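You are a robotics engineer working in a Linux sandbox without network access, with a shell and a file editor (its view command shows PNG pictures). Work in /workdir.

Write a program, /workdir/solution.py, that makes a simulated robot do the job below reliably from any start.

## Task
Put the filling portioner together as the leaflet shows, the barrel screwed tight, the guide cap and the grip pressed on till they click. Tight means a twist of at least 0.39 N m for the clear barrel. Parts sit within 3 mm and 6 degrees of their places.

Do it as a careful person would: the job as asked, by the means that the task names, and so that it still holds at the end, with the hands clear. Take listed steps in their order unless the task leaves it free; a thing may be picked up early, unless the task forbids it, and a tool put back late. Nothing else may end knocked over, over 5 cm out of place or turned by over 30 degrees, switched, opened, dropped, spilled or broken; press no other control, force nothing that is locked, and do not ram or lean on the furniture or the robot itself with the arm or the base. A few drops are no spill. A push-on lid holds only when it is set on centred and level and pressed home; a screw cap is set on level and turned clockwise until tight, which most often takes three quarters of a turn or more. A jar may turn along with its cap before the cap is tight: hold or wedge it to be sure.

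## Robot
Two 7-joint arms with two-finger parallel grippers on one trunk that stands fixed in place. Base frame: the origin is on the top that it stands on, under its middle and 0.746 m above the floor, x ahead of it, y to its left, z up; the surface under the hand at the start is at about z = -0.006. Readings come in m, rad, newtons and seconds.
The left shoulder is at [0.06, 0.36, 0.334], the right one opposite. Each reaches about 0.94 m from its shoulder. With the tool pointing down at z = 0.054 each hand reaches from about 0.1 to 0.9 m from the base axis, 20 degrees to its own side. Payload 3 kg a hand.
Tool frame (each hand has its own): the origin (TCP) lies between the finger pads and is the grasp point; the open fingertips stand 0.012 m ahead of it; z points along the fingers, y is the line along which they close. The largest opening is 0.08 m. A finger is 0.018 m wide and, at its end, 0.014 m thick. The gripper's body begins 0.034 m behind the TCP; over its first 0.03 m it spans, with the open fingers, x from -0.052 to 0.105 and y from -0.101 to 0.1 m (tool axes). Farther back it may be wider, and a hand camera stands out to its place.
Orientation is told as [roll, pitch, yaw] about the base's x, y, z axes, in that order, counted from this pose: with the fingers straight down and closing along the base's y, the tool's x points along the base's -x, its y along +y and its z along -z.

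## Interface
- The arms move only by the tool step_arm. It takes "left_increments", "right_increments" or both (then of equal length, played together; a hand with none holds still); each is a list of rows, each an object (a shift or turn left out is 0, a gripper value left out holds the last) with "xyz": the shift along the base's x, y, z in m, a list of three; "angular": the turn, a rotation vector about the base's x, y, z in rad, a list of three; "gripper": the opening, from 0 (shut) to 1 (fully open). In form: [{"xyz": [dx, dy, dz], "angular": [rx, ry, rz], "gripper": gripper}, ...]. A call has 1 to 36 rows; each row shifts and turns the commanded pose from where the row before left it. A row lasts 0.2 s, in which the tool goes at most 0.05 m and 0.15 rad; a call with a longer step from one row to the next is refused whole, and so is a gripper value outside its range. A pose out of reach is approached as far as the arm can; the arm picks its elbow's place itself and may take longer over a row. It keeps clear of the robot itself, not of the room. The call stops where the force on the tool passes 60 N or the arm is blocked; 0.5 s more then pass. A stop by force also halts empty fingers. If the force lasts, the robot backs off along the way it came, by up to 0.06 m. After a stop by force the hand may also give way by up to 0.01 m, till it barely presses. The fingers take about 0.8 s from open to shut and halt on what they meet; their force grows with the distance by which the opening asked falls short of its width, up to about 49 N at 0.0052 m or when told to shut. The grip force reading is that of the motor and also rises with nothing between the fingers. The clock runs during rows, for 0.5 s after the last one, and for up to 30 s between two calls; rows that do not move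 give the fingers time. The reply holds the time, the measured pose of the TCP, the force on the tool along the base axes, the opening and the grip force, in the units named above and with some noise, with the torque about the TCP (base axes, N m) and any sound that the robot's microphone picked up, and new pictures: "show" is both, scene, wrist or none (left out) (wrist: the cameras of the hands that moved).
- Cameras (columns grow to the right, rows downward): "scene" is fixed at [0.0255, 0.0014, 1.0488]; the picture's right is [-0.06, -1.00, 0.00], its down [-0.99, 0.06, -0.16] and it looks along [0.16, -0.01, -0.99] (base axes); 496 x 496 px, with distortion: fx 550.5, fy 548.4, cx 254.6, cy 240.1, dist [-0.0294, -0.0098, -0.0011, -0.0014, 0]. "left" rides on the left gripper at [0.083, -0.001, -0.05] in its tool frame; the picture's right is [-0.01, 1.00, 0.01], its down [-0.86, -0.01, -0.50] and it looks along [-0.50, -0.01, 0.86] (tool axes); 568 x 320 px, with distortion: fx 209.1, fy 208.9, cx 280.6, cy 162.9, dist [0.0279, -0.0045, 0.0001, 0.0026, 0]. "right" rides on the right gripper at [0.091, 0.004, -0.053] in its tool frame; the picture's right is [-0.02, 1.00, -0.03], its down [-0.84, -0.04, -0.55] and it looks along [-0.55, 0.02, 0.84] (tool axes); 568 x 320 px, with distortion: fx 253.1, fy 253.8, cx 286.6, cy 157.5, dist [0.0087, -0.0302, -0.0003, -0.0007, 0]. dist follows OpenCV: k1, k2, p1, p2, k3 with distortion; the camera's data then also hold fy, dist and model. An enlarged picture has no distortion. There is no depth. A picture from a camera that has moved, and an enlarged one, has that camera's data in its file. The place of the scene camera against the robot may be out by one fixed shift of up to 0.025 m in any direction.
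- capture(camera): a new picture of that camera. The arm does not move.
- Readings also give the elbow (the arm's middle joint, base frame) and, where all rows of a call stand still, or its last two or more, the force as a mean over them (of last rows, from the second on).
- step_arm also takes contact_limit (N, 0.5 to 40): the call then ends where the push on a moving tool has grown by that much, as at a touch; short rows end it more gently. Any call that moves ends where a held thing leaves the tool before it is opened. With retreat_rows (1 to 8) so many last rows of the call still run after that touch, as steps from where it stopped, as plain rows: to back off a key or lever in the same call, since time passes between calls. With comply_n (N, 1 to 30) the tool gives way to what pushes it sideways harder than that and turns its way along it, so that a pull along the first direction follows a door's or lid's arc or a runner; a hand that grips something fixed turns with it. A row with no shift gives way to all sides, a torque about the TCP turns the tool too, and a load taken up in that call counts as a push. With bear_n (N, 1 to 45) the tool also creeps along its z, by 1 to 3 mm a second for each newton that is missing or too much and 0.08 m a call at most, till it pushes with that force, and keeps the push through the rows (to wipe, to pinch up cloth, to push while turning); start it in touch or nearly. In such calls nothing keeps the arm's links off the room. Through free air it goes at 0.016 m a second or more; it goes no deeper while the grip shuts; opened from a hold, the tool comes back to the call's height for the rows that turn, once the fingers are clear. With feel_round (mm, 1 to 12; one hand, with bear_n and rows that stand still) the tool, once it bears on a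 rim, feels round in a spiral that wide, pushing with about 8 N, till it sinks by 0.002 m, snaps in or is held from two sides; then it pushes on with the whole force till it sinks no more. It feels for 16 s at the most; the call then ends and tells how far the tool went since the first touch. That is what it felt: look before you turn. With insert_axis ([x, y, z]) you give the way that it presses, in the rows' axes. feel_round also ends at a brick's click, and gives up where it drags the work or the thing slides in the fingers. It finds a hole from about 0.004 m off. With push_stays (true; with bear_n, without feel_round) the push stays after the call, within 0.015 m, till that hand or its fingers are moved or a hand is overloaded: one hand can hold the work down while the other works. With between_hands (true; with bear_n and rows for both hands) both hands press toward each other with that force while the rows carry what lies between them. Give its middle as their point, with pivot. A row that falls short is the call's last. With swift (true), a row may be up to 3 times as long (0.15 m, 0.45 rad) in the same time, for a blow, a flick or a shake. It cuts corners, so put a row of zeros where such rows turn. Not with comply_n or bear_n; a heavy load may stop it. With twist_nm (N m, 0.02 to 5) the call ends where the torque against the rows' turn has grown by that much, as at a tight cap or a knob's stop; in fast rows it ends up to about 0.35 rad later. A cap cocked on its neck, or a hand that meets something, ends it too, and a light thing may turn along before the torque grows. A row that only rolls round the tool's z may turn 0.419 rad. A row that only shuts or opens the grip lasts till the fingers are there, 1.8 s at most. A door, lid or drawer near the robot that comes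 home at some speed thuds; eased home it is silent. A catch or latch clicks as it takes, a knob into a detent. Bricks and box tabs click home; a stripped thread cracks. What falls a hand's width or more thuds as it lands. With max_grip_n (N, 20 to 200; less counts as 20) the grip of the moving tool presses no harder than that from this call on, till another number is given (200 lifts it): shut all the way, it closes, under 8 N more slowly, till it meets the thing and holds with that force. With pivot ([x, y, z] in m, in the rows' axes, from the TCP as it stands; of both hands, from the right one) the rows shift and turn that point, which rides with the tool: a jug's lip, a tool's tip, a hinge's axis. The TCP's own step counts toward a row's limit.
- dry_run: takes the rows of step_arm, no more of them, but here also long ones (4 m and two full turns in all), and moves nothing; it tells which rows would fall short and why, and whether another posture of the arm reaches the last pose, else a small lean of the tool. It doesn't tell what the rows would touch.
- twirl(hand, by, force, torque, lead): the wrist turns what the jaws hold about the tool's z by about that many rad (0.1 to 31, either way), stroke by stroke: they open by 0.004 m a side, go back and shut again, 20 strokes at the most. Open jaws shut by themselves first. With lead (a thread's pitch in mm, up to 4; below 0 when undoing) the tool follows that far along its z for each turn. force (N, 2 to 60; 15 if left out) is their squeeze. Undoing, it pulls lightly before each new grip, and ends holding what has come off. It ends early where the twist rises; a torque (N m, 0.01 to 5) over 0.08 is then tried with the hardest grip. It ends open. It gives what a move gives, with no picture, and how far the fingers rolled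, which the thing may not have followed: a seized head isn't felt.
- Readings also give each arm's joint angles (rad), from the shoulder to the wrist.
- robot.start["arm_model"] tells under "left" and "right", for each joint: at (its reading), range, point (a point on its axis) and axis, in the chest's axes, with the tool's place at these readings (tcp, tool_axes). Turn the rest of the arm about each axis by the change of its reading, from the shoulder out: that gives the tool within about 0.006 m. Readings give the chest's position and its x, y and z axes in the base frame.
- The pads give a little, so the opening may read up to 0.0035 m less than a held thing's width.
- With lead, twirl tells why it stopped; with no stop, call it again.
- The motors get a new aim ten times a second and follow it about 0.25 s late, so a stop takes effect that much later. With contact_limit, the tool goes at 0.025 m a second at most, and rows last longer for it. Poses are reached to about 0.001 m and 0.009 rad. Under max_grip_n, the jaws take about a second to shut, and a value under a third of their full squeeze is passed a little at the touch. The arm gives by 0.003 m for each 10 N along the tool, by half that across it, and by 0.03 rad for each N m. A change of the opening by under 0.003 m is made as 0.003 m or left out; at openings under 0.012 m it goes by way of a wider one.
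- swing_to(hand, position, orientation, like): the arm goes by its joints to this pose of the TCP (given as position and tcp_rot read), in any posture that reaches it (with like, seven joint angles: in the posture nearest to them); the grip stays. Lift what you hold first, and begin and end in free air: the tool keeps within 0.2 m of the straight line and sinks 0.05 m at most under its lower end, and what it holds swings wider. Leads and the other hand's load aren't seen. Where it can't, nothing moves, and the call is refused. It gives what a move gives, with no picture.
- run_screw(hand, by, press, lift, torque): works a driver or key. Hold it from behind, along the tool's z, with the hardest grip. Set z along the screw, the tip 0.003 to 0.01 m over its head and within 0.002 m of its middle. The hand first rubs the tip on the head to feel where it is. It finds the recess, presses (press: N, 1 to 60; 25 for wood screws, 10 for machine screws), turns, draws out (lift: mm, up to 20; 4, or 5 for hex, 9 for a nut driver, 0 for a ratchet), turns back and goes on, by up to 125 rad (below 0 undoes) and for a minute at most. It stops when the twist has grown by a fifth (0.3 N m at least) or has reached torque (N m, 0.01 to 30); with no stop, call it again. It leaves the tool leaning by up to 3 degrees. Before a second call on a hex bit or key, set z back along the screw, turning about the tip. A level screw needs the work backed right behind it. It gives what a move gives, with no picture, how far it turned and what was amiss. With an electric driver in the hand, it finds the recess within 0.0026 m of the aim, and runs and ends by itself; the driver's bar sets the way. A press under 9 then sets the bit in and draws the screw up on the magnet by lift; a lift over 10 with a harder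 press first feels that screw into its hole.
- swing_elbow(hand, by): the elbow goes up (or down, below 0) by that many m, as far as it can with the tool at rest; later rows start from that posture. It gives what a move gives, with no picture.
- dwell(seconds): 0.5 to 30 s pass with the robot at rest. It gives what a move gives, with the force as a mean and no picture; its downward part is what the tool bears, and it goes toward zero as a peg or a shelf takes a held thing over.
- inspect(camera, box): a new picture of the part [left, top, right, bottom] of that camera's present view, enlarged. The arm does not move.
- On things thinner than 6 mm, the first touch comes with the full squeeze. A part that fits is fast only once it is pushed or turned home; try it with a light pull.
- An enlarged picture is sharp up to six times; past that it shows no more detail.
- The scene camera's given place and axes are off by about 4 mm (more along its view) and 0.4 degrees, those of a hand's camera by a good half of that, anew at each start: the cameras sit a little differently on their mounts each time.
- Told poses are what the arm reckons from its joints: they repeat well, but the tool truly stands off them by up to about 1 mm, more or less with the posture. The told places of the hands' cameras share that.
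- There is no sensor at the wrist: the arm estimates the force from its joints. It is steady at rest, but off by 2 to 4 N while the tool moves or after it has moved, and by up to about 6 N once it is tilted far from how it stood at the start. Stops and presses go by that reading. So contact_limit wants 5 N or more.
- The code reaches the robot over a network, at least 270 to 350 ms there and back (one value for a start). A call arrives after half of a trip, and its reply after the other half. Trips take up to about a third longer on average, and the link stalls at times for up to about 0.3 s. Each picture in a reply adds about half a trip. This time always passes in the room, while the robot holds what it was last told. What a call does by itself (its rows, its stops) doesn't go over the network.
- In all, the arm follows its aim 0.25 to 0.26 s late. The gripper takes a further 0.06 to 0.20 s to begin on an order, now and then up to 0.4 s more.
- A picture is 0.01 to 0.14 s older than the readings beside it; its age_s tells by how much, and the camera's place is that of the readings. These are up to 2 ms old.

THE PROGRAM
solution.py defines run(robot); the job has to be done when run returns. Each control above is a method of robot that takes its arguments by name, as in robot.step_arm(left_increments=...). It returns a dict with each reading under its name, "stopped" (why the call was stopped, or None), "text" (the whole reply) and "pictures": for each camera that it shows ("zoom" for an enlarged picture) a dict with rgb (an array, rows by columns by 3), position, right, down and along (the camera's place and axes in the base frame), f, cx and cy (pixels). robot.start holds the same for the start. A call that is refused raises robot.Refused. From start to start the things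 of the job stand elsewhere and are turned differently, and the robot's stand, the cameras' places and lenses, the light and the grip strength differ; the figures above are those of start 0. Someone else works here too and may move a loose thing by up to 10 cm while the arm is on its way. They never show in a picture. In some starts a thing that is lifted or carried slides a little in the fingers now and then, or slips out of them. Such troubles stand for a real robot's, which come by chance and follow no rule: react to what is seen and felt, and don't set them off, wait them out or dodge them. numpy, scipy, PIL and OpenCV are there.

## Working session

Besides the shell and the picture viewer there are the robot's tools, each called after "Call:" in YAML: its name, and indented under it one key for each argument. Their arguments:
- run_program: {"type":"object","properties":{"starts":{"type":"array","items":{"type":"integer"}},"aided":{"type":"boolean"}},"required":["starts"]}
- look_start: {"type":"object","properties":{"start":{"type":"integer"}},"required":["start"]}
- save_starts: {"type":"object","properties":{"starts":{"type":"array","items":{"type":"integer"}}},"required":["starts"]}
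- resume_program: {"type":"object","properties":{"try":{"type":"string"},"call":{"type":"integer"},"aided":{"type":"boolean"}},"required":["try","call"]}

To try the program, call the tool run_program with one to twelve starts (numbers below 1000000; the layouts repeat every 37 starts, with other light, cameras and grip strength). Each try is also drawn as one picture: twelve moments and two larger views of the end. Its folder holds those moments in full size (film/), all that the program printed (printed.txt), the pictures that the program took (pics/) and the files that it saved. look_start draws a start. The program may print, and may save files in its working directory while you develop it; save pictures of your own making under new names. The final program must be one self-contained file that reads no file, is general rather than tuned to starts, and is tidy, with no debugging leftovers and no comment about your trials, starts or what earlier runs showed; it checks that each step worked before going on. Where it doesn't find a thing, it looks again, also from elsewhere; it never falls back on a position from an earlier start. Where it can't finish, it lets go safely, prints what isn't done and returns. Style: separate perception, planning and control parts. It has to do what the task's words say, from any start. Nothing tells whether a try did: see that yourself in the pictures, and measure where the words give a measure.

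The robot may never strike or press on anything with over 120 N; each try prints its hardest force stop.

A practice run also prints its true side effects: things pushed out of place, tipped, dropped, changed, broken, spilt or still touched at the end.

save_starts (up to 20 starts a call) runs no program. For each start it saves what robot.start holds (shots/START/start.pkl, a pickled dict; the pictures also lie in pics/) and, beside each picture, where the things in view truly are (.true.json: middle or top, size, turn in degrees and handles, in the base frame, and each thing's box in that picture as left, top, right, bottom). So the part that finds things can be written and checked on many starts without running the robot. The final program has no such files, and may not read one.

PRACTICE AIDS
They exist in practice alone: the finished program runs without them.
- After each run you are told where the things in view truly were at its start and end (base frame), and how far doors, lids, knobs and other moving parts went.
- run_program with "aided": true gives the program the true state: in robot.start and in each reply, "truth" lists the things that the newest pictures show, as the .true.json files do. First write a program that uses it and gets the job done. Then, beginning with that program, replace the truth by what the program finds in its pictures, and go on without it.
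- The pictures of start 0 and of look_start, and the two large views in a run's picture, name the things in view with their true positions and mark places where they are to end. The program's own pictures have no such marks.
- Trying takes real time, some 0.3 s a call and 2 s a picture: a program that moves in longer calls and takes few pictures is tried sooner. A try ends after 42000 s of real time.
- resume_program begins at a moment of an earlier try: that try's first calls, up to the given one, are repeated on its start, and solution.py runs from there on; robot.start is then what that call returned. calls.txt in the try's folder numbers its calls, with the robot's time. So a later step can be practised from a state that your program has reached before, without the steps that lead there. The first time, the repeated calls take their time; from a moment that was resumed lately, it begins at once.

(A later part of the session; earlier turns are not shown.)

```bash
cd /workdir && cat src/00_head.py src/10_parts.py src/20_see.py
```

```text
"""Assembles the filling portioner with two arms and their hand cameras.

Sections: geometry and part models, perception, planning, control, the job itself.
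Lengths are in metres, angles in radians, all in the robot's base frame unless said otherwise.
"""
import itertools
from dataclasses import dataclass, replace

import cv2
import numpy as np
from scipy import ndimage
from scipy.spatial import ConvexHull
from scipy.spatial.distance import cdist
from scipy.spatial.transform import Rotation

# ======================================================================================
# Geometry
# ======================================================================================

MM = 0.001
UP = np.array([0.0, 0.0, 1.0])
TOOL_DOWN = np.diag([-1.0, 1.0, -1.0])
HANDS = ("left", "right")


def unit(v):
    v = np.asarray(v, float)
    return v / np.maximum(np.linalg.norm(v, axis=-1, keepdims=True), 1e-12)


def turn(vector):
    """Rotation matrix (or matrices) of a rotation vector."""
    return Rotation.from_rotvec(np.array(vector, float)).as_matrix()


def heading(angle):
    return np.array([np.cos(angle), np.sin(angle), 0.0])


def angle_between(a, b):
    return float(np.arctan2(np.linalg.norm(np.cross(a, b)), np.dot(a, b)))


def across(axis):
    """Two unit vectors square to an axis and to each other."""
    u = unit(np.cross([0.0, 1.0, 0.0] if abs(axis[2]) > 0.7 else UP, axis))
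    return u, np.cross(axis, u)


def tool_axes(yaw, lean=0.0):
    """Tool pointing down, leant about its closing line (above 0: camera side up), then turned."""
    return turn(yaw * UP) @ turn([0.0, lean, 0.0]) @ TOOL_DOWN


def box_corners(opposite):
    return np.array(list(itertools.product(*np.transpose(opposite))))


def other(hand):
    return HANDS[1 - HANDS.index(hand)]


@dataclass(frozen=True)
class Pose:
    """A frame: its origin p and its axes as the columns of R."""
    p: np.ndarray
    R: np.ndarray

    def outward(self, points):
        return np.asarray(points) @ self.R.T + self.p

    def inverse(self):
        return Pose(-self.R.T @ self.p, self.R.T)

    def shifted(self, by):
        return Pose(self.p + by, self.R)

    def __matmul__(self, inner):
        return Pose(self.outward(inner.p), self.R @ inner.R)


# ======================================================================================
# Part models
# ======================================================================================

class Shape:
    """A solid of revolution at its nominal size, perhaps with some blocks beside it.

    The outline is (radius, height) in mm, anticlockwise round its section; a block is two opposite corners.
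    tilts are the angles from the vertical, in degrees, at which it can rest on a table, the usual one first.
    """

    def __init__(self, name, colour, tilts, outline, blocks=()):
        self.name, self.colour, self.tilts = name, colour, np.radians(tilts)
        self.blocks = np.reshape(blocks, (-1, 2, 3)) * MM
        self.starts = np.array(outline, float) * MM
        self.runs = np.roll(self.starts, -1, 0) - self.starts
        self.normals = unit(self.runs[:, ::-1] * [1, -1])
        self.radius, self.height = self.starts.max(0)
        self.drums = [np.array([start, start + run]) for start, run in zip(self.starts, self.runs) if run[1] > 0]
        ring = np.array([heading(a) for a in np.arange(20) * np.pi / 10])
        self.pieces = [np.concatenate([r * ring + z * UP for r, z in drum]) for drum in self.drums]
        self.pieces += [box_corners(block) for block in self.blocks]
        self.bulk = np.average([d[:, 1].mean() for d in self.drums],
                               weights=[np.ptp(d[:, 1]) * d[:, 0].mean() ** 2 for d in self.drums])

    def distance(self, points):
        """From each point to the solid with its holes filled; below zero inside."""
        radial = np.hypot(points[..., 0], points[..., 1])
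        gaps = [np.stack([radial - d[:, 0].max(), abs(points[..., 2] - d[:, 1].mean()) - np.ptp(d[:, 1]) / 2], -1)
                for d in self.drums]
        gaps += [abs(points - block.mean(0)) - np.ptp(block, 0) / 2 for block in self.blocks]
        return np.min([np.linalg.norm(np.maximum(g, 0), axis=-1) + np.minimum(g.max(-1), 0) for g in gaps], 0)

    def edges(self, eye):
        """Points on the rims and on the contour as seen from the eye, their tangents and weights."""
        distance, bearing = np.hypot(*eye[:2]), np.arctan2(eye[1], eye[0])
        points, tangents, weights = [], [], []
        for i, ((r, z), run, normal) in enumerate(zip(self.starts, self.runs, self.normals)):
            if r > 0:
                a = np.linspace(0, 2 * np.pi, int(30 + 2500 * r), endpoint=False)
                sight = np.c_[distance * np.cos(a - bearing) - r, np.full(len(a), eye[2] - z)]
                facing = (sight @ self.normals[[i - 1, i]].T > 0).sum(1)
                convex = run @ self.normals[i - 1] < 0
                a, facing = a[facing >= 2 - convex], facing[facing >= 2 - convex]
                points.append(np.c_[r * np.cos(a), r * np.sin(a), np.full(len(a), z)])
                tangents.append(np.c_[-np.sin(a), np.cos(a), np.zeros(len(a))])
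                weights.append(np.where(facing == 1, 1.0, 0.4))
            reach = normal[0] * r - normal[1] * (eye[2] - z)
            count = int(np.linalg.norm(run) / (1.5 * MM))
            if count and r + run[0] / 2 > 0 and abs(reach) < abs(normal[0]) * distance:
                radii, heights = ([r, z] + np.outer((np.arange(count) + 0.5) / count, run)).T
                for a in bearing + np.array([1, -1]) * np.arccos(reach / (normal[0] * distance)):
                    points.append(np.c_[radii * np.cos(a), radii * np.sin(a), heights])
                    tangents.append(np.tile(unit(run[0] * heading(a) + run[1] * UP), (count, 1)))
                    weights.append(np.ones(count))
        return np.concatenate(points), np.concatenate(tangents), np.concatenate(weights)

    def hides(self, points, eye):
        """Whether the solid stands between each point and the eye."""
        way = unit(eye - points)[:, None]
        start = points[:, None]
        outward, upward = self.normals.T
        level = np.sum(self.normals * self.starts, 1) - upward * start[..., 2]
        climb = upward * way[..., 2]
        a = outward ** 2 * np.sum(way[..., :2] ** 2, -1) - climb ** 2
        b = outward ** 2 * np.sum(way[..., :2] * start[..., :2], -1) + level * climb
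        c = outward ** 2 * np.sum(start[..., :2] ** 2, -1) - level ** 2
        square = np.where(abs(outward) < 1e-6, 0.0, b * b - a * c)
        hidden = np.zeros(len(points), bool)
        for sign in (1, -1):
            t = (sign * np.sqrt(np.maximum(square, 0)) - b) / (a + 1e-12)
            hit = start + t[..., None] * way
            offset = np.stack([np.hypot(hit[..., 0], hit[..., 1]), hit[..., 2]], -1) - self.starts
            share = np.sum(offset * self.runs, -1) / np.sum(self.runs ** 2, 1)
            on_face = (abs(np.sum(offset * self.normals, -1)) < 1e-6) & (share > 0) & (share < 1)
            hidden |= np.any((square >= 0) & (t > 0.2 * MM) & on_face, 1)
        return hidden


class Wire:
    """Straight edges, each given by its two ends in mm, that hide nothing."""

    height = 0.0

    def __init__(self, lines):
        share = np.linspace(0.1, 0.9, 12)[:, None]
        lines = np.array(lines) * MM
        self.points = np.concatenate([a + share * (b - a) for a, b in lines])
        self.tangents = np.repeat(unit(lines[:, 1] - lines[:, 0]), len(share), 0)

    def edges(self, eye):
        return self.points, self.tangents, np.ones(len(self.points))

    def hides(self, points, eye):
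        return np.zeros(len(points), bool)


@dataclass(frozen=True)
class Body:
    """A shape at its true size in some frame. The pose's origin is the middle of its underside."""
    shape: Shape
    pose: Pose
    scale: float

    def outward(self, points):
        return self.pose.outward(np.asarray(points) * self.scale)

    def inward(self, points):
        return (points - self.pose.p) @ self.pose.R / self.scale

    def on_axis(self, height):
        return self.outward(height * UP)

    def distance(self, points):
        return self.scale * self.shape.distance(self.inward(points))

    def moved(self, by):
        return replace(self, pose=by @ self.pose)

    @property
    def axis(self):
        return self.pose.R[:, 2]

    @property
    def middle(self):
        return self.on_axis(self.shape.height / 2)

    @property
    def top(self):
        return self.on_axis(self.shape.height)[2]

    @property
    def points(self):
        """Points all round its turned surface."""
        return self.outward(np.concatenate(self.shape.pieces[:len(self.shape.drums)]))

    @property
    def bottom(self):
        return min(self.outward(piece)[:, 2].min() for piece in self.shape.pieces)

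    @property
    def upright(self):
        return self.axis[2] > 0.98


def resting(shape, place, level, scale, tilt=0.0, yaw=0.0):
    """A body on the table, with its bulk over the given place."""
    R = turn(yaw * UP) @ turn([0.0, tilt, 0.0])
    lowest = min((piece @ R[2]).min() for piece in shape.pieces)
    return Body(shape, Pose(np.r_[place[:2] - scale * shape.bulk * R[:2, 2], level - scale * lowest], R), scale)


def finger_boxes(gap):
    """Opposite corners of the boxes that hold the two fingers, in the tool frame."""
    boxes = np.array([[[-9, 0, -6], [9, 15, 12]], [[-10.5, 8, -20], [10.5, 23, -6]], [[-11, 11, -40], [11, 27, -20]]])
    return [(box * MM + [0, gap / 2, 0]) * [1, side, 1] for box in boxes for side in (1, -1)]


FINGER = Wire([[(8.75, 9.3, -6), (8.75, 9.3, 8)], [(8.75, 14.2, -6), (8.75, 14.2, 8)],
               [(8.75, 0, -6), (8.75, 8, -6)], [(-8.75, 0, -6), (-8.75, 8, -6)],
               [(8.75, 0, -6), (-8.75, 0, -6)], [(8.75, 8, -6), (-8.75, 8, -6)],
               [(8.75, 8, -6), (10.25, 15.3, -20)], [(-8.75, 8, -6), (-10.25, 15.3, -20)],
               [(8.75, 15.4, -6), (10.25, 23.1, -20)]])
STAND = Shape("stand", "red", [0],
              [(13.6, 60), (34.5, 60), (34.5, 70), (23.8, 70), (23.8, 84), (14.1, 84), (13.6, 83)],
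              [[(-65, -60, 0), (65, 80, 12)], [(-18, 48, 12), (18, 68, 72)], [(-17, 28, 60), (17, 48, 70)]])
NOZZLE = Shape("steel nozzle", "grey", [0, 62.7, 180],
               [(5, 0), (7.3, 0), (13, 18), (13, 30), (22.8, 30), (22.8, 39), (9, 39), (7.35, 37.5), (7.35, 20)])
VALVE = Shape("red valve", "red", [0, 54.8, 90, 180],
              [(0, 0), (4.1, 0), (6.9, 5.6), (6.9, 9), (10.45, 9), (10.45, 16.5), (8.9, 18), (0, 18)])
SEAL = Shape("white seal ring", "white", [0, 90],
             [(13.1, 0), (20.2, 0), (22.2, 2), (22.2, 9.5), (11.1, 9.5), (11.1, 2)])
BARREL = Shape("clear barrel", "grey", [93.7, 0, 180],
               [(27, 0), (29.4, 0), (29.4, 34), (25.1, 34), (25.1, 100), (22, 100), (21, 98), (21, 33),
                (12.3, 33), (12.3, 30), (25.2, 30), (25.2, 2.2)])
PISTON = Shape("piston", "white", [0, 98.7],
               [(0, 0), (18.5, 0), (19.85, 1.5), (19.85, 8), (9.8, 8), (9.8, 18), (5, 18), (5, 105), (4, 107), (0, 107)])
RING = Shape("blue piston ring", "blue", [0, 90],
             [(11.65, 0), (18.75, 0), (20, 1.25), (20, 7.75), (18.75, 9), (11.65, 9), (10.4, 7.75), (10.4, 1.25)])
CAP = Shape("black guide cap", "black", [0, 90],
            [(27, 0), (28.5, 0), (28.5, 15), (27.5, 16), (5.65, 16), (5.65, 10), (7.6, 8), (25.5, 8), (25.5, 1.5)])
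SLEEVE = Shape("brass portion sleeve", "yellow", [0, 90],
               [(6.75, 0), (10.5, 0), (11, 0.5), (11, 17.5), (10.5, 18), (6.75, 18), (5.5, 16.75), (5.5, 1.25)])
GRIP = Shape("red piston grip", "red", [0, 64.8, 90, 180],
             [(6.9, 0), (11, 0), (11, 12), (19, 17), (19, 27), (12, 32), (0, 32), (0, 13), (5.3, 13), (5.3, 1.5)])
PARTS = (NOZZLE, VALVE, SEAL, BARREL, PISTON, RING, CAP, SLEEVE, GRIP)


@dataclass(frozen=True)
class Step:
    """One step of the leaflet, with lengths at the nominal size.

    seat: the part's underside over the stand's. radius: where the part is held. tip: how low the fingers reach on it.
    squeeze: the grip's limit in newtons. fall: how far it slides down by itself, where the fingers can't follow.
    """
    shape: Shape
    seat: float
    radius: float
    tip: float
    squeeze: float = 200.0
    fall: float = 0.0


STEPS = (Step(NOZZLE, 54 * MM, 22.8 * MM, 31.5 * MM),
         Step(VALVE, 84 * MM, 10.45 * MM, 10.5 * MM, squeeze=20.0),
         Step(SEAL, 93 * MM, 22.2 * MM, 1.8 * MM, squeeze=20.0),
         Step(BARREL, 74 * MM, 25.1 * MM, 70 * MM, fall=8 * MM),
         Step(PISTON, 107 * MM, 5 * MM, 82 * MM),
         Step(RING, 115 * MM, 20 * MM, 3.5 * MM, squeeze=20.0, fall=56 * MM),
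         Step(CAP, 166 * MM, 28.5 * MM, 7.5 * MM),
         Step(SLEEVE, 182 * MM, 11 * MM, 3 * MM),
         Step(GRIP, 201 * MM, 19 * MM, 13 * MM))


# ======================================================================================
# Perception: pictures, and fitting the part models to their edges
# ======================================================================================

@dataclass(frozen=True)
class View:
    """A picture without distortion. The camera's axes are right, down, along."""
    rgb: np.ndarray
    f: float
    centre: np.ndarray
    camera: Pose
    tool: Pose = None
    gap: float = 0.0

    @staticmethod
    def of(picture):
        rgb, f, cx, cy = picture["rgb"], picture["f"], picture["cx"], picture["cy"]
        if "dist" in picture:
            lens = np.array([[f, 0, cx], [0, picture["fy"], cy], [0, 0, 1]])
            plain = np.array([[f, 0, cx], [0, f, cy], [0, 0, 1]])
            maps = cv2.initUndistortRectifyMap(lens, np.array(picture["dist"], float), None, plain,
                                               rgb.shape[1::-1], cv2.CV_32FC1)
            rgb = cv2.remap(np.maximum(rgb, 1), *maps, cv2.INTER_LINEAR)
        axes = Rotation.from_matrix(np.c_[picture["right"], picture["down"], picture["along"]])
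        return View(rgb, f, np.array([cx, cy]), Pose(np.array(picture["position"], float), axes.as_matrix()))

    def project(self, points):
        local = (points - self.camera.p) @ self.camera.R
        return self.centre + self.f * local[..., :2] / np.maximum(local[..., 2:], 1e-4)

    def shows(self, pixels, border=0):
        return np.all((pixels >= border) & (pixels <= np.array(self.rgb.shape[1::-1]) - 1 - border), -1)

    def on_level(self, pixels, height):
        """Where the rays of these pixels meet a level plane."""
        flat = (np.asarray(pixels, float) - self.centre) / self.f
        rays = np.concatenate([flat, np.ones_like(flat[..., :1])], -1) @ self.camera.R.T
        return self.camera.p + rays * (height - self.camera.p[2]) / np.minimum(rays[..., 2:], -1e-3)

    def behind_fingers(self, points):
        hidden = np.zeros(len(points), bool)
        if self.tool is None:
            return hidden
        to_tool = self.tool.inverse()
        start = to_tool.outward(points)
        way = to_tool.outward(self.camera.p) - start + 1e-9
        for corners in finger_boxes(self.gap):
            t = (corners[:, None] - start) / way
            enter, leave = t.min(0).max(1), t.max(0).min(1)
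            hidden |= (enter < leave) & (leave > 0)
        return hidden


def visible_edges(view, bodies, screens=()):
    """For each body: the edge points in sight (own frame), their normals in the picture, their weights."""
    found = []
    for body in bodies:
        points, tangents, weights = body.shape.edges(body.inward(view.camera.p))
        world = body.outward(points)
        keep = view.shows(view.project(world), 3) & ~view.behind_fingers(world)
        for screen in (*bodies, *screens):
            keep[keep] = ~screen.shape.hides(screen.inward(world[keep]), screen.inward(view.camera.p))
        points, tangents = points[keep], tangents[keep]
        way = unit(view.project(body.outward(points + 1e-4 * tangents)) - view.project(world[keep]))
        found.append((points, way[:, ::-1] * [1, -1], weights[keep]))
    return found


@dataclass(frozen=True)
class Fit:
    """Fitted values, their standard errors, and the share of the outline found in the worst picture."""
    values: np.ndarray
    errors: np.ndarray
    support: float


class EdgeFitter:
    """Adjusts some values till the edges of the modelled bodies lie on the edges in the pictures.

    scenes(values) gives, for each picture, (view, bodies to fit, bodies that only hide them).
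    spread is how far each value is expected to lie from its first guess.
    """

    CONTRAST = 3.0
    DIRECTIONS = 8

    def __init__(self, scenes, guess, spread):
        self.scenes, self.spread = scenes, np.array(spread, float)
        self.guess = self.values = np.array(guess, float)
        self.slopes = []
        for view, _, _ in scenes(self.guess):
            smooth = cv2.GaussianBlur(150 * np.log(view.rgb.astype(np.float32) + 60), (0, 0), 0.9)
            self.slopes.append([cv2.Sobel(smooth, -1, dx, 1 - dx, scale=1 / 8) for dx in (1, 0)])

    def _strength(self, power):
        return power / (power + self.CONTRAST ** 2)

    def _linearise(self):
        """Per picture: pixels of the edge points, their change with the values, normals, weights, pixels per metre."""
        def pixels(scene, edges):
            return np.concatenate([scene[0].project(b.outward(e[0])) for b, e in zip(scene[1], edges)])

        steps = 1e-3 * self.spread
        moved = [self.scenes(self.values + step) for step in np.diag(steps)]
        for k, scene in enumerate(self.scenes(self.values)):
            edges = visible_edges(*scene)
            at = pixels(scene, edges)
            change = np.stack([pixels(m[k], edges) - at for m in moved], -1) / steps
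            normals, weights = (np.concatenate([e[i] for e in edges]) for i in (1, 2))
            yield at, change, normals, weights, scene[0].f / np.linalg.norm(scene[1][-1].middle - scene[0].camera.p)

    def search(self, reach, counts):
        """Tries a grid over the first few values and keeps the point where most edges are met."""
        axes = [np.linspace(-r, r, n) for r, n in zip(reach, counts)]
        grid = np.array(list(itertools.product(*axes)))
        score, total = np.zeros(len(grid)), 1e-6
        for (gx, gy), (at, change, normals, weights, density) in zip(self.slopes, self._linearise()):
            size = 2 * int(0.6 * density * (axes[0][1] - axes[0][0])) + 3
            maps = []
            for angle in np.arange(self.DIRECTIONS) * np.pi / self.DIRECTIONS:
                c, s = np.cos(angle), np.sin(angle)
                power = np.sum((gx * c + gy * s) ** 2 - 4 * (gy * c - gx * s) ** 2, -1)
                strength = self._strength(np.maximum(power, 0) / 3).astype(np.float32)
                maps.append(np.pad(cv2.blur(cv2.dilate(strength, np.ones((size, size))), (size, size)), 1))
            which = np.round(np.arctan2(normals[:, 1], normals[:, 0]) / np.pi * self.DIRECTIONS).astype(int)
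            for i, weight in enumerate(weights):
                u, v = np.round(at[i, :, None] + change[i, :, :len(reach)] @ grid.T + 1).astype(int)
                met = maps[which[i] % self.DIRECTIONS]
                score += weight * met[v.clip(0, met.shape[0] - 1), u.clip(0, met.shape[1] - 1)]
                total += weight
        best = grid[np.argmax(score / total - 0.03 * np.sum((grid / reach) ** 2, 1))]
        self.values = self.values + np.pad(best, (0, len(self.values) - len(best)))
        return self

    def _match(self, slopes, at, normals, width):
        """How far along its normal each point has an edge, and how sure that is."""
        offsets = np.arange(-int(3 * width) - 2, int(3 * width) + 3)
        where = (at[:, None] + offsets[:, None] * normals[:, None]).astype(np.float32)
        gx, gy = (cv2.remap(g, where, None, cv2.INTER_LINEAR) for g in slopes)
        slope = np.linalg.norm(gx * normals[:, None, :1] + gy * normals[:, None, 1:], axis=-1)
        before, here, after = slope[:, :-2], slope[:, 1:-1], slope[:, 2:]
        peak = (here >= before) & (here > after)
        offset = offsets[1:-1] + peak * (after - before) / np.maximum(2 * (2 * here - before - after), 1e-6)
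        pull = peak * self._strength(here ** 2) ** 2 * np.exp(-0.5 * (offset / width) ** 2)
        total = pull.sum(1) + 1e-9
        return (pull * offset).sum(1) / total, total / (total + 0.15)

    def refine(self, widths=(1.0, 0.7, 0.5, 0.35, 0.25, 0.15, 0.1)):
        """Pulls the points to the edges near them, within a band (mm) that narrows step by step."""
        for width in widths:
            normal = np.diag(self.spread ** -2.0)
            pull = normal @ (self.guess - self.values)
            supports = []
            for slopes, (at, change, normals, weights, density) in zip(self.slopes, self._linearise()):
                if np.sum(weights == 1) < 12:
                    supports.append(0.0)
                    continue
                band = max(width * MM * density, 0.8)
                offset, sure = self._match(slopes, at, normals, band)
                J = np.einsum("nk,nkp->np", normals, change)
                weighted = J.T * weights * sure / (2.0 * band) ** 2
                normal, pull = normal + weighted @ J, pull + weighted @ offset
                supports.append(np.mean(sure[weights == 1] > 0.5))
            self.values = self.values + np.linalg.solve(normal, pull)
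        return Fit(self.values, np.sqrt(np.diag(np.linalg.inv(normal))), min(supports))
```

```bash
cd /workdir && cat src/60_rig.py src/70_job.py
```

```text
# ======================================================================================
# Control
# ======================================================================================

class Trouble(Exception):
    """A step that didn't work out."""


class Rig:
    """The robot's controls and its latest readings."""

    GIVE = 0.3 * MM

    def __init__(self, robot):
        self.robot, self.readings = robot, robot.start
        start = robot.start
        chest = Pose(np.array(start["chest position"]), np.array(start["chest axes"]).T)
        self.arms, self.lenses, self.mounts, self.aims = {}, {}, {}, {}
        self.camera_offsets = {hand: np.zeros(3) for hand in HANDS}
        for hand in HANDS:
            model = start["arm_model"][hand]
            self.arms[hand] = Arm(model, chest)
            self.aims[hand] = self.arms[hand].pose(model["at"])
            self.lenses[hand] = View.of(start["pictures"][hand])
            self.mounts[hand] = self.aims[hand].inverse() @ self.lenses[hand].camera

    def pose(self, hand):
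        R = Rotation.from_euler("xyz", self.readings[hand + "_tcp_rot"]).as_matrix() @ TOOL_DOWN
        return Pose(np.array(self.readings[hand + "_position"]), R)

    def posture(self, hand):
        return np.array(self.readings[hand + "_joint angles"])

    def gap(self, hand):
        return self.readings[hand + "_finger_gap"]

    def push(self, hand):
        """The force with which the tool presses down."""
        return self.readings[hand + "_ft_force"][2]

    def twist(self, hand):
        """The torque that resists a clockwise turn of the tool."""
        return self.readings[hand + "_torque"][2]

    def heard(self, sound):
        return any(line.startswith("heard") and sound in line for line in self.readings["text"].splitlines())

    def _view(self, hand, picture):
        view = View.of(picture)
        tool = view.camera @ self.mounts[hand].inverse()
        return replace(view, camera=view.camera.shifted(tool.R @ self.camera_offsets[hand]), tool=tool, gap=self.gap(hand))

    def look(self, hand):
        return self._view(hand, self.robot.capture(camera=hand)["pictures"][hand])

    def look_closely(self, hand, points, margin):
        """An enlarged picture of some points with a margin (m) round them."""
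        view = replace(self.lenses[hand], camera=self.pose(hand) @ self.mounts[hand])
        size = np.array(view.rgb.shape[1::-1])
        border = margin * view.f / np.linalg.norm(points - view.camera.p, axis=1).min()
        pixels = view.project(points).clip(0, size)
        half = np.minimum(np.maximum(np.ptp(pixels, 0) / 2 + border, 24), size / 2)
        middle = np.clip((pixels.min(0) + pixels.max(0)) / 2, half, size - half)
        box = [int(round(edge)) for edge in (*(middle - half), *(middle + half))]
        return self._view(hand, self.robot.inspect(camera=hand, box=box)["pictures"]["zoom"])

    def _rows(self, hand, rows, **options):
        self.readings = self.robot.step_arm(**{hand + "_increments": rows}, **options)

    def move(self, hand, pose, stride=0.025, swivel=0.12, **options):
        """Goes straight to a pose. True if the tool got there without a stop."""
        shift = pose.p - self.aims[hand].p
        rotation = Rotation.from_matrix(pose.R @ self.aims[hand].R.T).as_rotvec()
        count = int(np.clip(np.ceil(max(np.linalg.norm(shift) / stride, np.linalg.norm(rotation) / swivel)), 1, 36))
        self._rows(hand, [{"xyz": (shift / count).tolist(), "angular": (rotation / count).tolist()}] * count, **options)
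        reached = self.pose(hand)
        there = np.linalg.norm(reached.p - pose.p) < 2 * MM and np.trace(reached.R.T @ pose.R) > 2.999
        if self.readings["stopped"] or "out of reach" in self.readings["text"]:
            self.aims[hand] = reached
            return there and not self.readings["stopped"]
        if "bear_n" in options:
            self.aims[hand] = pose.shifted((reached.p[2] - pose.p[2] - self.GIVE * self.push(hand)) * UP)
            return True
        self.aims[hand] = pose if there or self.push(hand) > 8 else reached
        return there

    def set_gap(self, hand, gap, squeeze=200.0):
        self._rows(hand, [{"gripper": float(np.clip(gap / 0.08, 0, 1))}], max_grip_n=squeeze)

    def swing(self, hand, start, end):
        """Goes along the straight way in joint space, in pieces that swing_to takes as they are."""
        arm = self.arms[hand]
        track = np.array([arm.pose(posture).p for posture in np.linspace(start, end, 9)])
        plain = (np.linalg.norm(track - np.linspace(track[0], track[-1], 9), axis=1).max() < 0.15
                 and track[:, 2].min() > min(track[0, 2], track[-1, 2]) - 0.03)
        if plain and self._swing_to(hand, end):
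            return
        if abs(end - start).max() > 0.25:
            self.swing(hand, start, (start + end) / 2)
            self.swing(hand, (start + end) / 2, end)
        elif not self.move(hand, arm.pose(end)):
            raise Trouble(f"the {hand} arm can't go on its way")

    def _swing_to(self, hand, posture):
        pose = self.arms[hand].pose(posture)
        angles = Rotation.from_matrix(pose.R @ TOOL_DOWN).as_euler("xyz")
        try:
            self.readings = self.robot.swing_to(hand=hand, position=pose.p.tolist(), orientation=angles.tolist(),
                                                like=posture.tolist())
        except self.robot.Refused:
            return False
        self.aims[hand] = self.pose(hand) if self.readings["stopped"] else pose
        if self.readings["stopped"]:
            raise Trouble(f"the {hand} arm stopped on its way")
        return True


# ======================================================================================
# The job
# ======================================================================================

class Job:
    # Where the left camera looks down from (the right one mirrors it), the tool's yaw, the lean from straight down.
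    LOOKOUTS = (((0.27, 0.38, 0.5), 0.0, -0.1), ((0.13, 0.15, 0.47), -1.2, -0.1), ((0.3, 0.12, 0.47), -0.3, -0.1),
                ((0.55, 0.08, 0.48), -3.14, 0.0), ((0.55, 0.33, 0.48), -3.0, 0.0))

    TIGHT = 0.8

    def __init__(self, robot):
        self.rig = Rig(robot)
        self.planner = Planner(self.rig.arms, self.rig.mounts)
        self.world = World()
        self.load = None

    # ---- getting about

    def travel(self, hand, posture):
        rig = self.rig
        if posture is not PARKED:
            self.travel(other(hand), PARKED)
        start = rig.posture(hand)
        if abs(start - posture).max() < 0.03:
            return
        space = self.planner.space(self.world, hand, rig.gap(hand), self.load, other_posture=rig.posture(other(hand)))
        route = plan_route(space, start, posture)
        if route is None:
            raise Trouble(f"no free way for the {hand} arm")
        for leg in itertools.pairwise([start, *route]):
            rig.swing(hand, *leg)

    def go(self, hand, pose, **options):
        if not self.rig.move(hand, pose, **options):
            raise Trouble(f"the {hand} hand was held up")

    # ---- looking round

    def get_ready(self):
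        rig = self.rig
        for hand in HANDS:
            rig.move(hand, rig.pose(hand).shifted([-0.05, 0, 0.43 - rig.pose(hand).p[2]]), stride=0.04)
        for hand in HANDS:
            self.travel(hand, PARKED)

    def calibrate(self, hand):
        rig = self.rig
        views = [rig.look_closely(hand, rig.pose(hand).outward([[0, side * 0.047, -0.004]]), 0.026) for side in (1, -1)]
        fit = camera_offset(views)
        LOG("calib", hand, fit.values * 1000, "%.2f" % fit.support)
        rig.camera_offsets[hand] += fit.values

    def survey(self):
        rig, world = self.rig, self.world
        overviews = []
        for hand, side in zip(HANDS, (1, -1)):
            mount = rig.mounts[hand]
            for place, yaw, lean in self.LOOKOUTS:
                R = tool_axes(side * yaw, np.arctan2(-mount.R[0, 2], mount.R[2, 2]) + lean)
                posture = self.planner.posture_for(world, hand, [Pose(np.multiply(place, [1, side, 1]) - R @ mount.p, R)])
                if posture is None:
                    LOG("NO LOOKOUT", hand, place)
                    continue
                self.travel(hand, posture)
                if not rig.camera_offsets[hand].any():
                    self.calibrate(hand)
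                overviews.append(Overview(rig.look(hand)))
        stand = find_things([STAND], overviews, world.level, 1.0)[STAND]
        world.scale = stand.scale / 1.025
        world.stack = [replace(stand, scale=world.scale)]
        world.loose = find_things(PARTS, overviews, world.level, world.scale, world.stack)
        world.surroundings = Surroundings(overviews, world.level, world.bodies)

    # ---- picking and placing

    def measure(self, hand, bodies, views, lift):
        """Takes one more close-up of some bodies and fits them to all of these close-ups."""
        reach = 4 * MM if views else 14 * MM
        points = np.concatenate([body.outward(piece) for body in bodies for piece in body.shape.pieces[:len(body.shape.drums)]])
        views.append(self.rig.look_closely(hand, points, reach + 3 * MM))
        found, fit = locate(bodies, views, lift, self.world.scale_error, self.load, reach)
        LOG("measure", bodies[-1].shape.name, fit, views, found, self.load)
        if fit.support < SEEN:
            raise Trouble(f"the {bodies[-1].shape.name} isn't seen where it should be")
        return found, fit

    def pick(self, step, station):
        rig, world, hand = self.rig, self.world, station.hand
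        self.travel(hand, station.posture)
        rig.set_gap(hand, opening(step, world.scale))
        touch, near, *_, hover = station.poses
        views = []
        (body,), _ = self.measure(hand, [world.loose[step.shape]], views, world.level_error)
        self.go(hand, grasp_pose(step, body, world.level, touch.R).shifted(near.p - touch.p))
        (body,), fit = self.measure(hand, [body], views, world.level_error)
        world.learn(body, fit)
        grasp = grasp_pose(step, body, world.level, touch.R)
        self.go(hand, grasp, stride=5 * MM, contact_limit=10)
        rig.set_gap(hand, 0.0, step.squeeze)
        load = body.moved(rig.pose(hand).inverse())
        LOG("gap", rig.gap(hand) - 2 * step.radius * body.scale, load.pose.p)
        self.load = replace(load, pose=load.pose.shifted([0, -load.on_axis(step.tip)[1], 0]))
        del world.loose[step.shape]
        self.go(hand, hover)

    def check_load(self, hand):
        points = self.rig.pose(hand).outward(self.load.outward(np.concatenate(self.load.shape.pieces)))
        view = self.rig.look_closely(hand, points, 10 * MM)
        load, fit = locate_load(self.load, [view])
        LOG("measure", "held " + load.shape.name, fit, [view], [load.moved(view.tool)], None)
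        self.load = load

    def bringing(self, target, near):
        """The tool pose, turned as little as can be from a given one, that has the load at the target."""
        axis = near.R @ self.load.axis
        R = turn(unit(np.cross(axis, target.axis)) * angle_between(axis, target.axis)) @ near.R
        return Pose(target.pose.p - R @ self.load.pose.p, R)

    def let_go(self, hand, step, hover):
        self.rig.set_gap(hand, opening(step, self.world.scale))
        self.load = None
        pose = self.rig.pose(hand)
        self.go(hand, pose.shifted((hover.p[2] - pose.p[2]) * UP))

    def set_down(self, step, station, target):
        rig, hand = self.rig, station.hand
        self.travel(hand, station.posture)
        self.check_load(hand)
        down = self.bringing(target, station.poses[0])
        self.go(hand, down.shifted(10 * MM * UP))
        rig.move(hand, down.shifted(-5 * MM * UP), stride=1.5 * MM, contact_limit=7)
        self.world.loose[step.shape] = target
        self.let_go(hand, step, station.poses[-1])

    def measure_stack(self, hand, views):
        world = self.world
        shown = [body for body in world.stack if body.top > world.top - 0.055]
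        found, _ = self.measure(hand, shown, views, world.level_error + world.scale_error * (world.top - world.level))
        world.move_stack(shown[-1], found[-1])

    def seat(self, step, station):
        rig, world, hand = self.rig, self.world, station.hand
        self.travel(hand, station.posture)
        touch, _, near, hover = station.poses
        views = []
        self.check_load(hand)
        self.measure_stack(hand, views)
        self.go(hand, self.bringing(world.seat(step, step.fall), touch).shifted(near.p - touch.p))
        self.measure_stack(hand, views)
        down = self.bringing(world.seat(step, step.fall), touch)
        self.go(hand, down.shifted(near.p - touch.p - 7 * MM * UP), stride=4 * MM)
        rig.move(hand, down.shifted(-5 * MM * UP), stride=2.5 * MM, contact_limit=8)
        LOG("SEATED", step.shape.name, (rig.pose(hand).p - down.p) * 1000, rig.push(hand))
        world.stack.append(world.seat(step, step.fall * (step.shape is not RING)))
        self.let_go(hand, step, hover)
        rig.look_closely(hand, np.concatenate([body.outward(np.concatenate(body.shape.pieces)) for body in world.stack[-2:]]), 0.01)

    def fetch(self, step):
        while step.shape in self.world.loose:
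            transfer = self.planner.next_transfer(self.world, step, self.world.loose[step.shape])
            if transfer is None:
                raise Trouble(f"no way to take the {step.shape.name}")
            self.pick(step, transfer.pick)
            if transfer.seated:
                self.seat(step, transfer.place)
            else:
                self.set_down(step, transfer.place, transfer.target)

    # ---- fastening

    def approach_stack(self, station, gap):
        if station is None:
            raise Trouble("no hand can get at the portioner")
        hand, views = station.hand, []
        self.travel(hand, station.posture)
        self.rig.set_gap(hand, gap)
        self.measure_stack(hand, views)
        self.go(hand, station.poses[-2])
        self.measure_stack(hand, views)

    def turn_barrel(self, hand, angle):
        """One clockwise stroke. Bearing down keeps the stand from turning along. True once the barrel is tight."""
        rig = self.rig

        def turned(by):
            return Pose(rig.aims[hand].p, turn(-by * UP) @ rig.aims[hand].R)

        idle, end = rig.twist(hand), turned(angle)
        rig.set_gap(hand, 0.0)
        rig.move(hand, turned(0.03), swivel=0.01, bear_n=22)
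        if rig.move(hand, turned(angle - 0.03), swivel=0.07, bear_n=22, twist_nm=0.4):
            return False
        while angle_about(-UP, rig.aims[hand].R[:, 0], end.R[:, 0]) > 0:
            rig.move(hand, turned(0.04), swivel=0.015, bear_n=35)
            if rig.twist(hand) - idle > self.TIGHT:
                return True
        return False

    def screw_on(self, step):
        rig, world = self.rig, self.world
        station, stroke = self.planner.screwing(world, step)
        self.approach_stack(station, opening(step, world.scale))
        hand, hover = station.hand, station.poses[-1]
        grasp = grasp_pose(step, world.stack[-1], world.level, hover.R)
        self.go(hand, grasp, stride=5 * MM, contact_limit=10)
        for _ in range(int(20 / stroke) + 1):
            tight = self.turn_barrel(hand, stroke)
            end = rig.pose(hand)
            rig.move(hand, end, stride=3 * MM)
            rig.set_gap(hand, opening(step, world.scale))
            if tight:
                break
            grasp = grasp.shifted((end.p - grasp.p) * [0.5, 0.5, 1.0])
            rig.move(hand, grasp, swivel=0.14)
        self.go(hand, end.shifted((hover.p[2] - end.p[2]) * UP))
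        world.stack[-1] = world.seat(step)

    def press_home(self, step):
        rig, world = self.rig, self.world
        gap = 0.018 if step.shape is CAP else 0.0
        station = self.planner.pressing(world, gap)
        self.approach_stack(station, gap)
        hand, touch = station.hand, station.poses[0]
        top = world.stack[-1].on_axis(step.shape.height)
        touch = Pose(top + 0.012 * UP, touch.R)
        self.go(hand, touch.shifted(0.035 * UP))
        rig.move(hand, touch.shifted(-0.005 * UP), stride=2.5 * MM, contact_limit=8)
        LOG("TOUCH", (rig.pose(hand).p - touch.p) * 1000)
        for _ in range(16):
            rig.move(hand, rig.aims[hand].shifted(-2.5 * MM * UP), stride=1.3 * MM)
            if rig.push(hand) > 46:
                break
        rig.move(hand, station.poses[-1])
        rig.look_closely(hand, np.concatenate([body.points for body in world.stack[-2:]]), 0.01)

    def work(self):
        if not self.world.stack:
            self.get_ready()
            self.survey()
        for step in STEPS[len(self.world.stack) - 1:]:
            MARK(self)
            self.fetch(step)
            if step.shape is BARREL:
                MARK(self)
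                self.screw_on(step)
            if step.shape in (CAP, GRIP):
                MARK(self)
                self.press_home(step)
        MARK(self)
```

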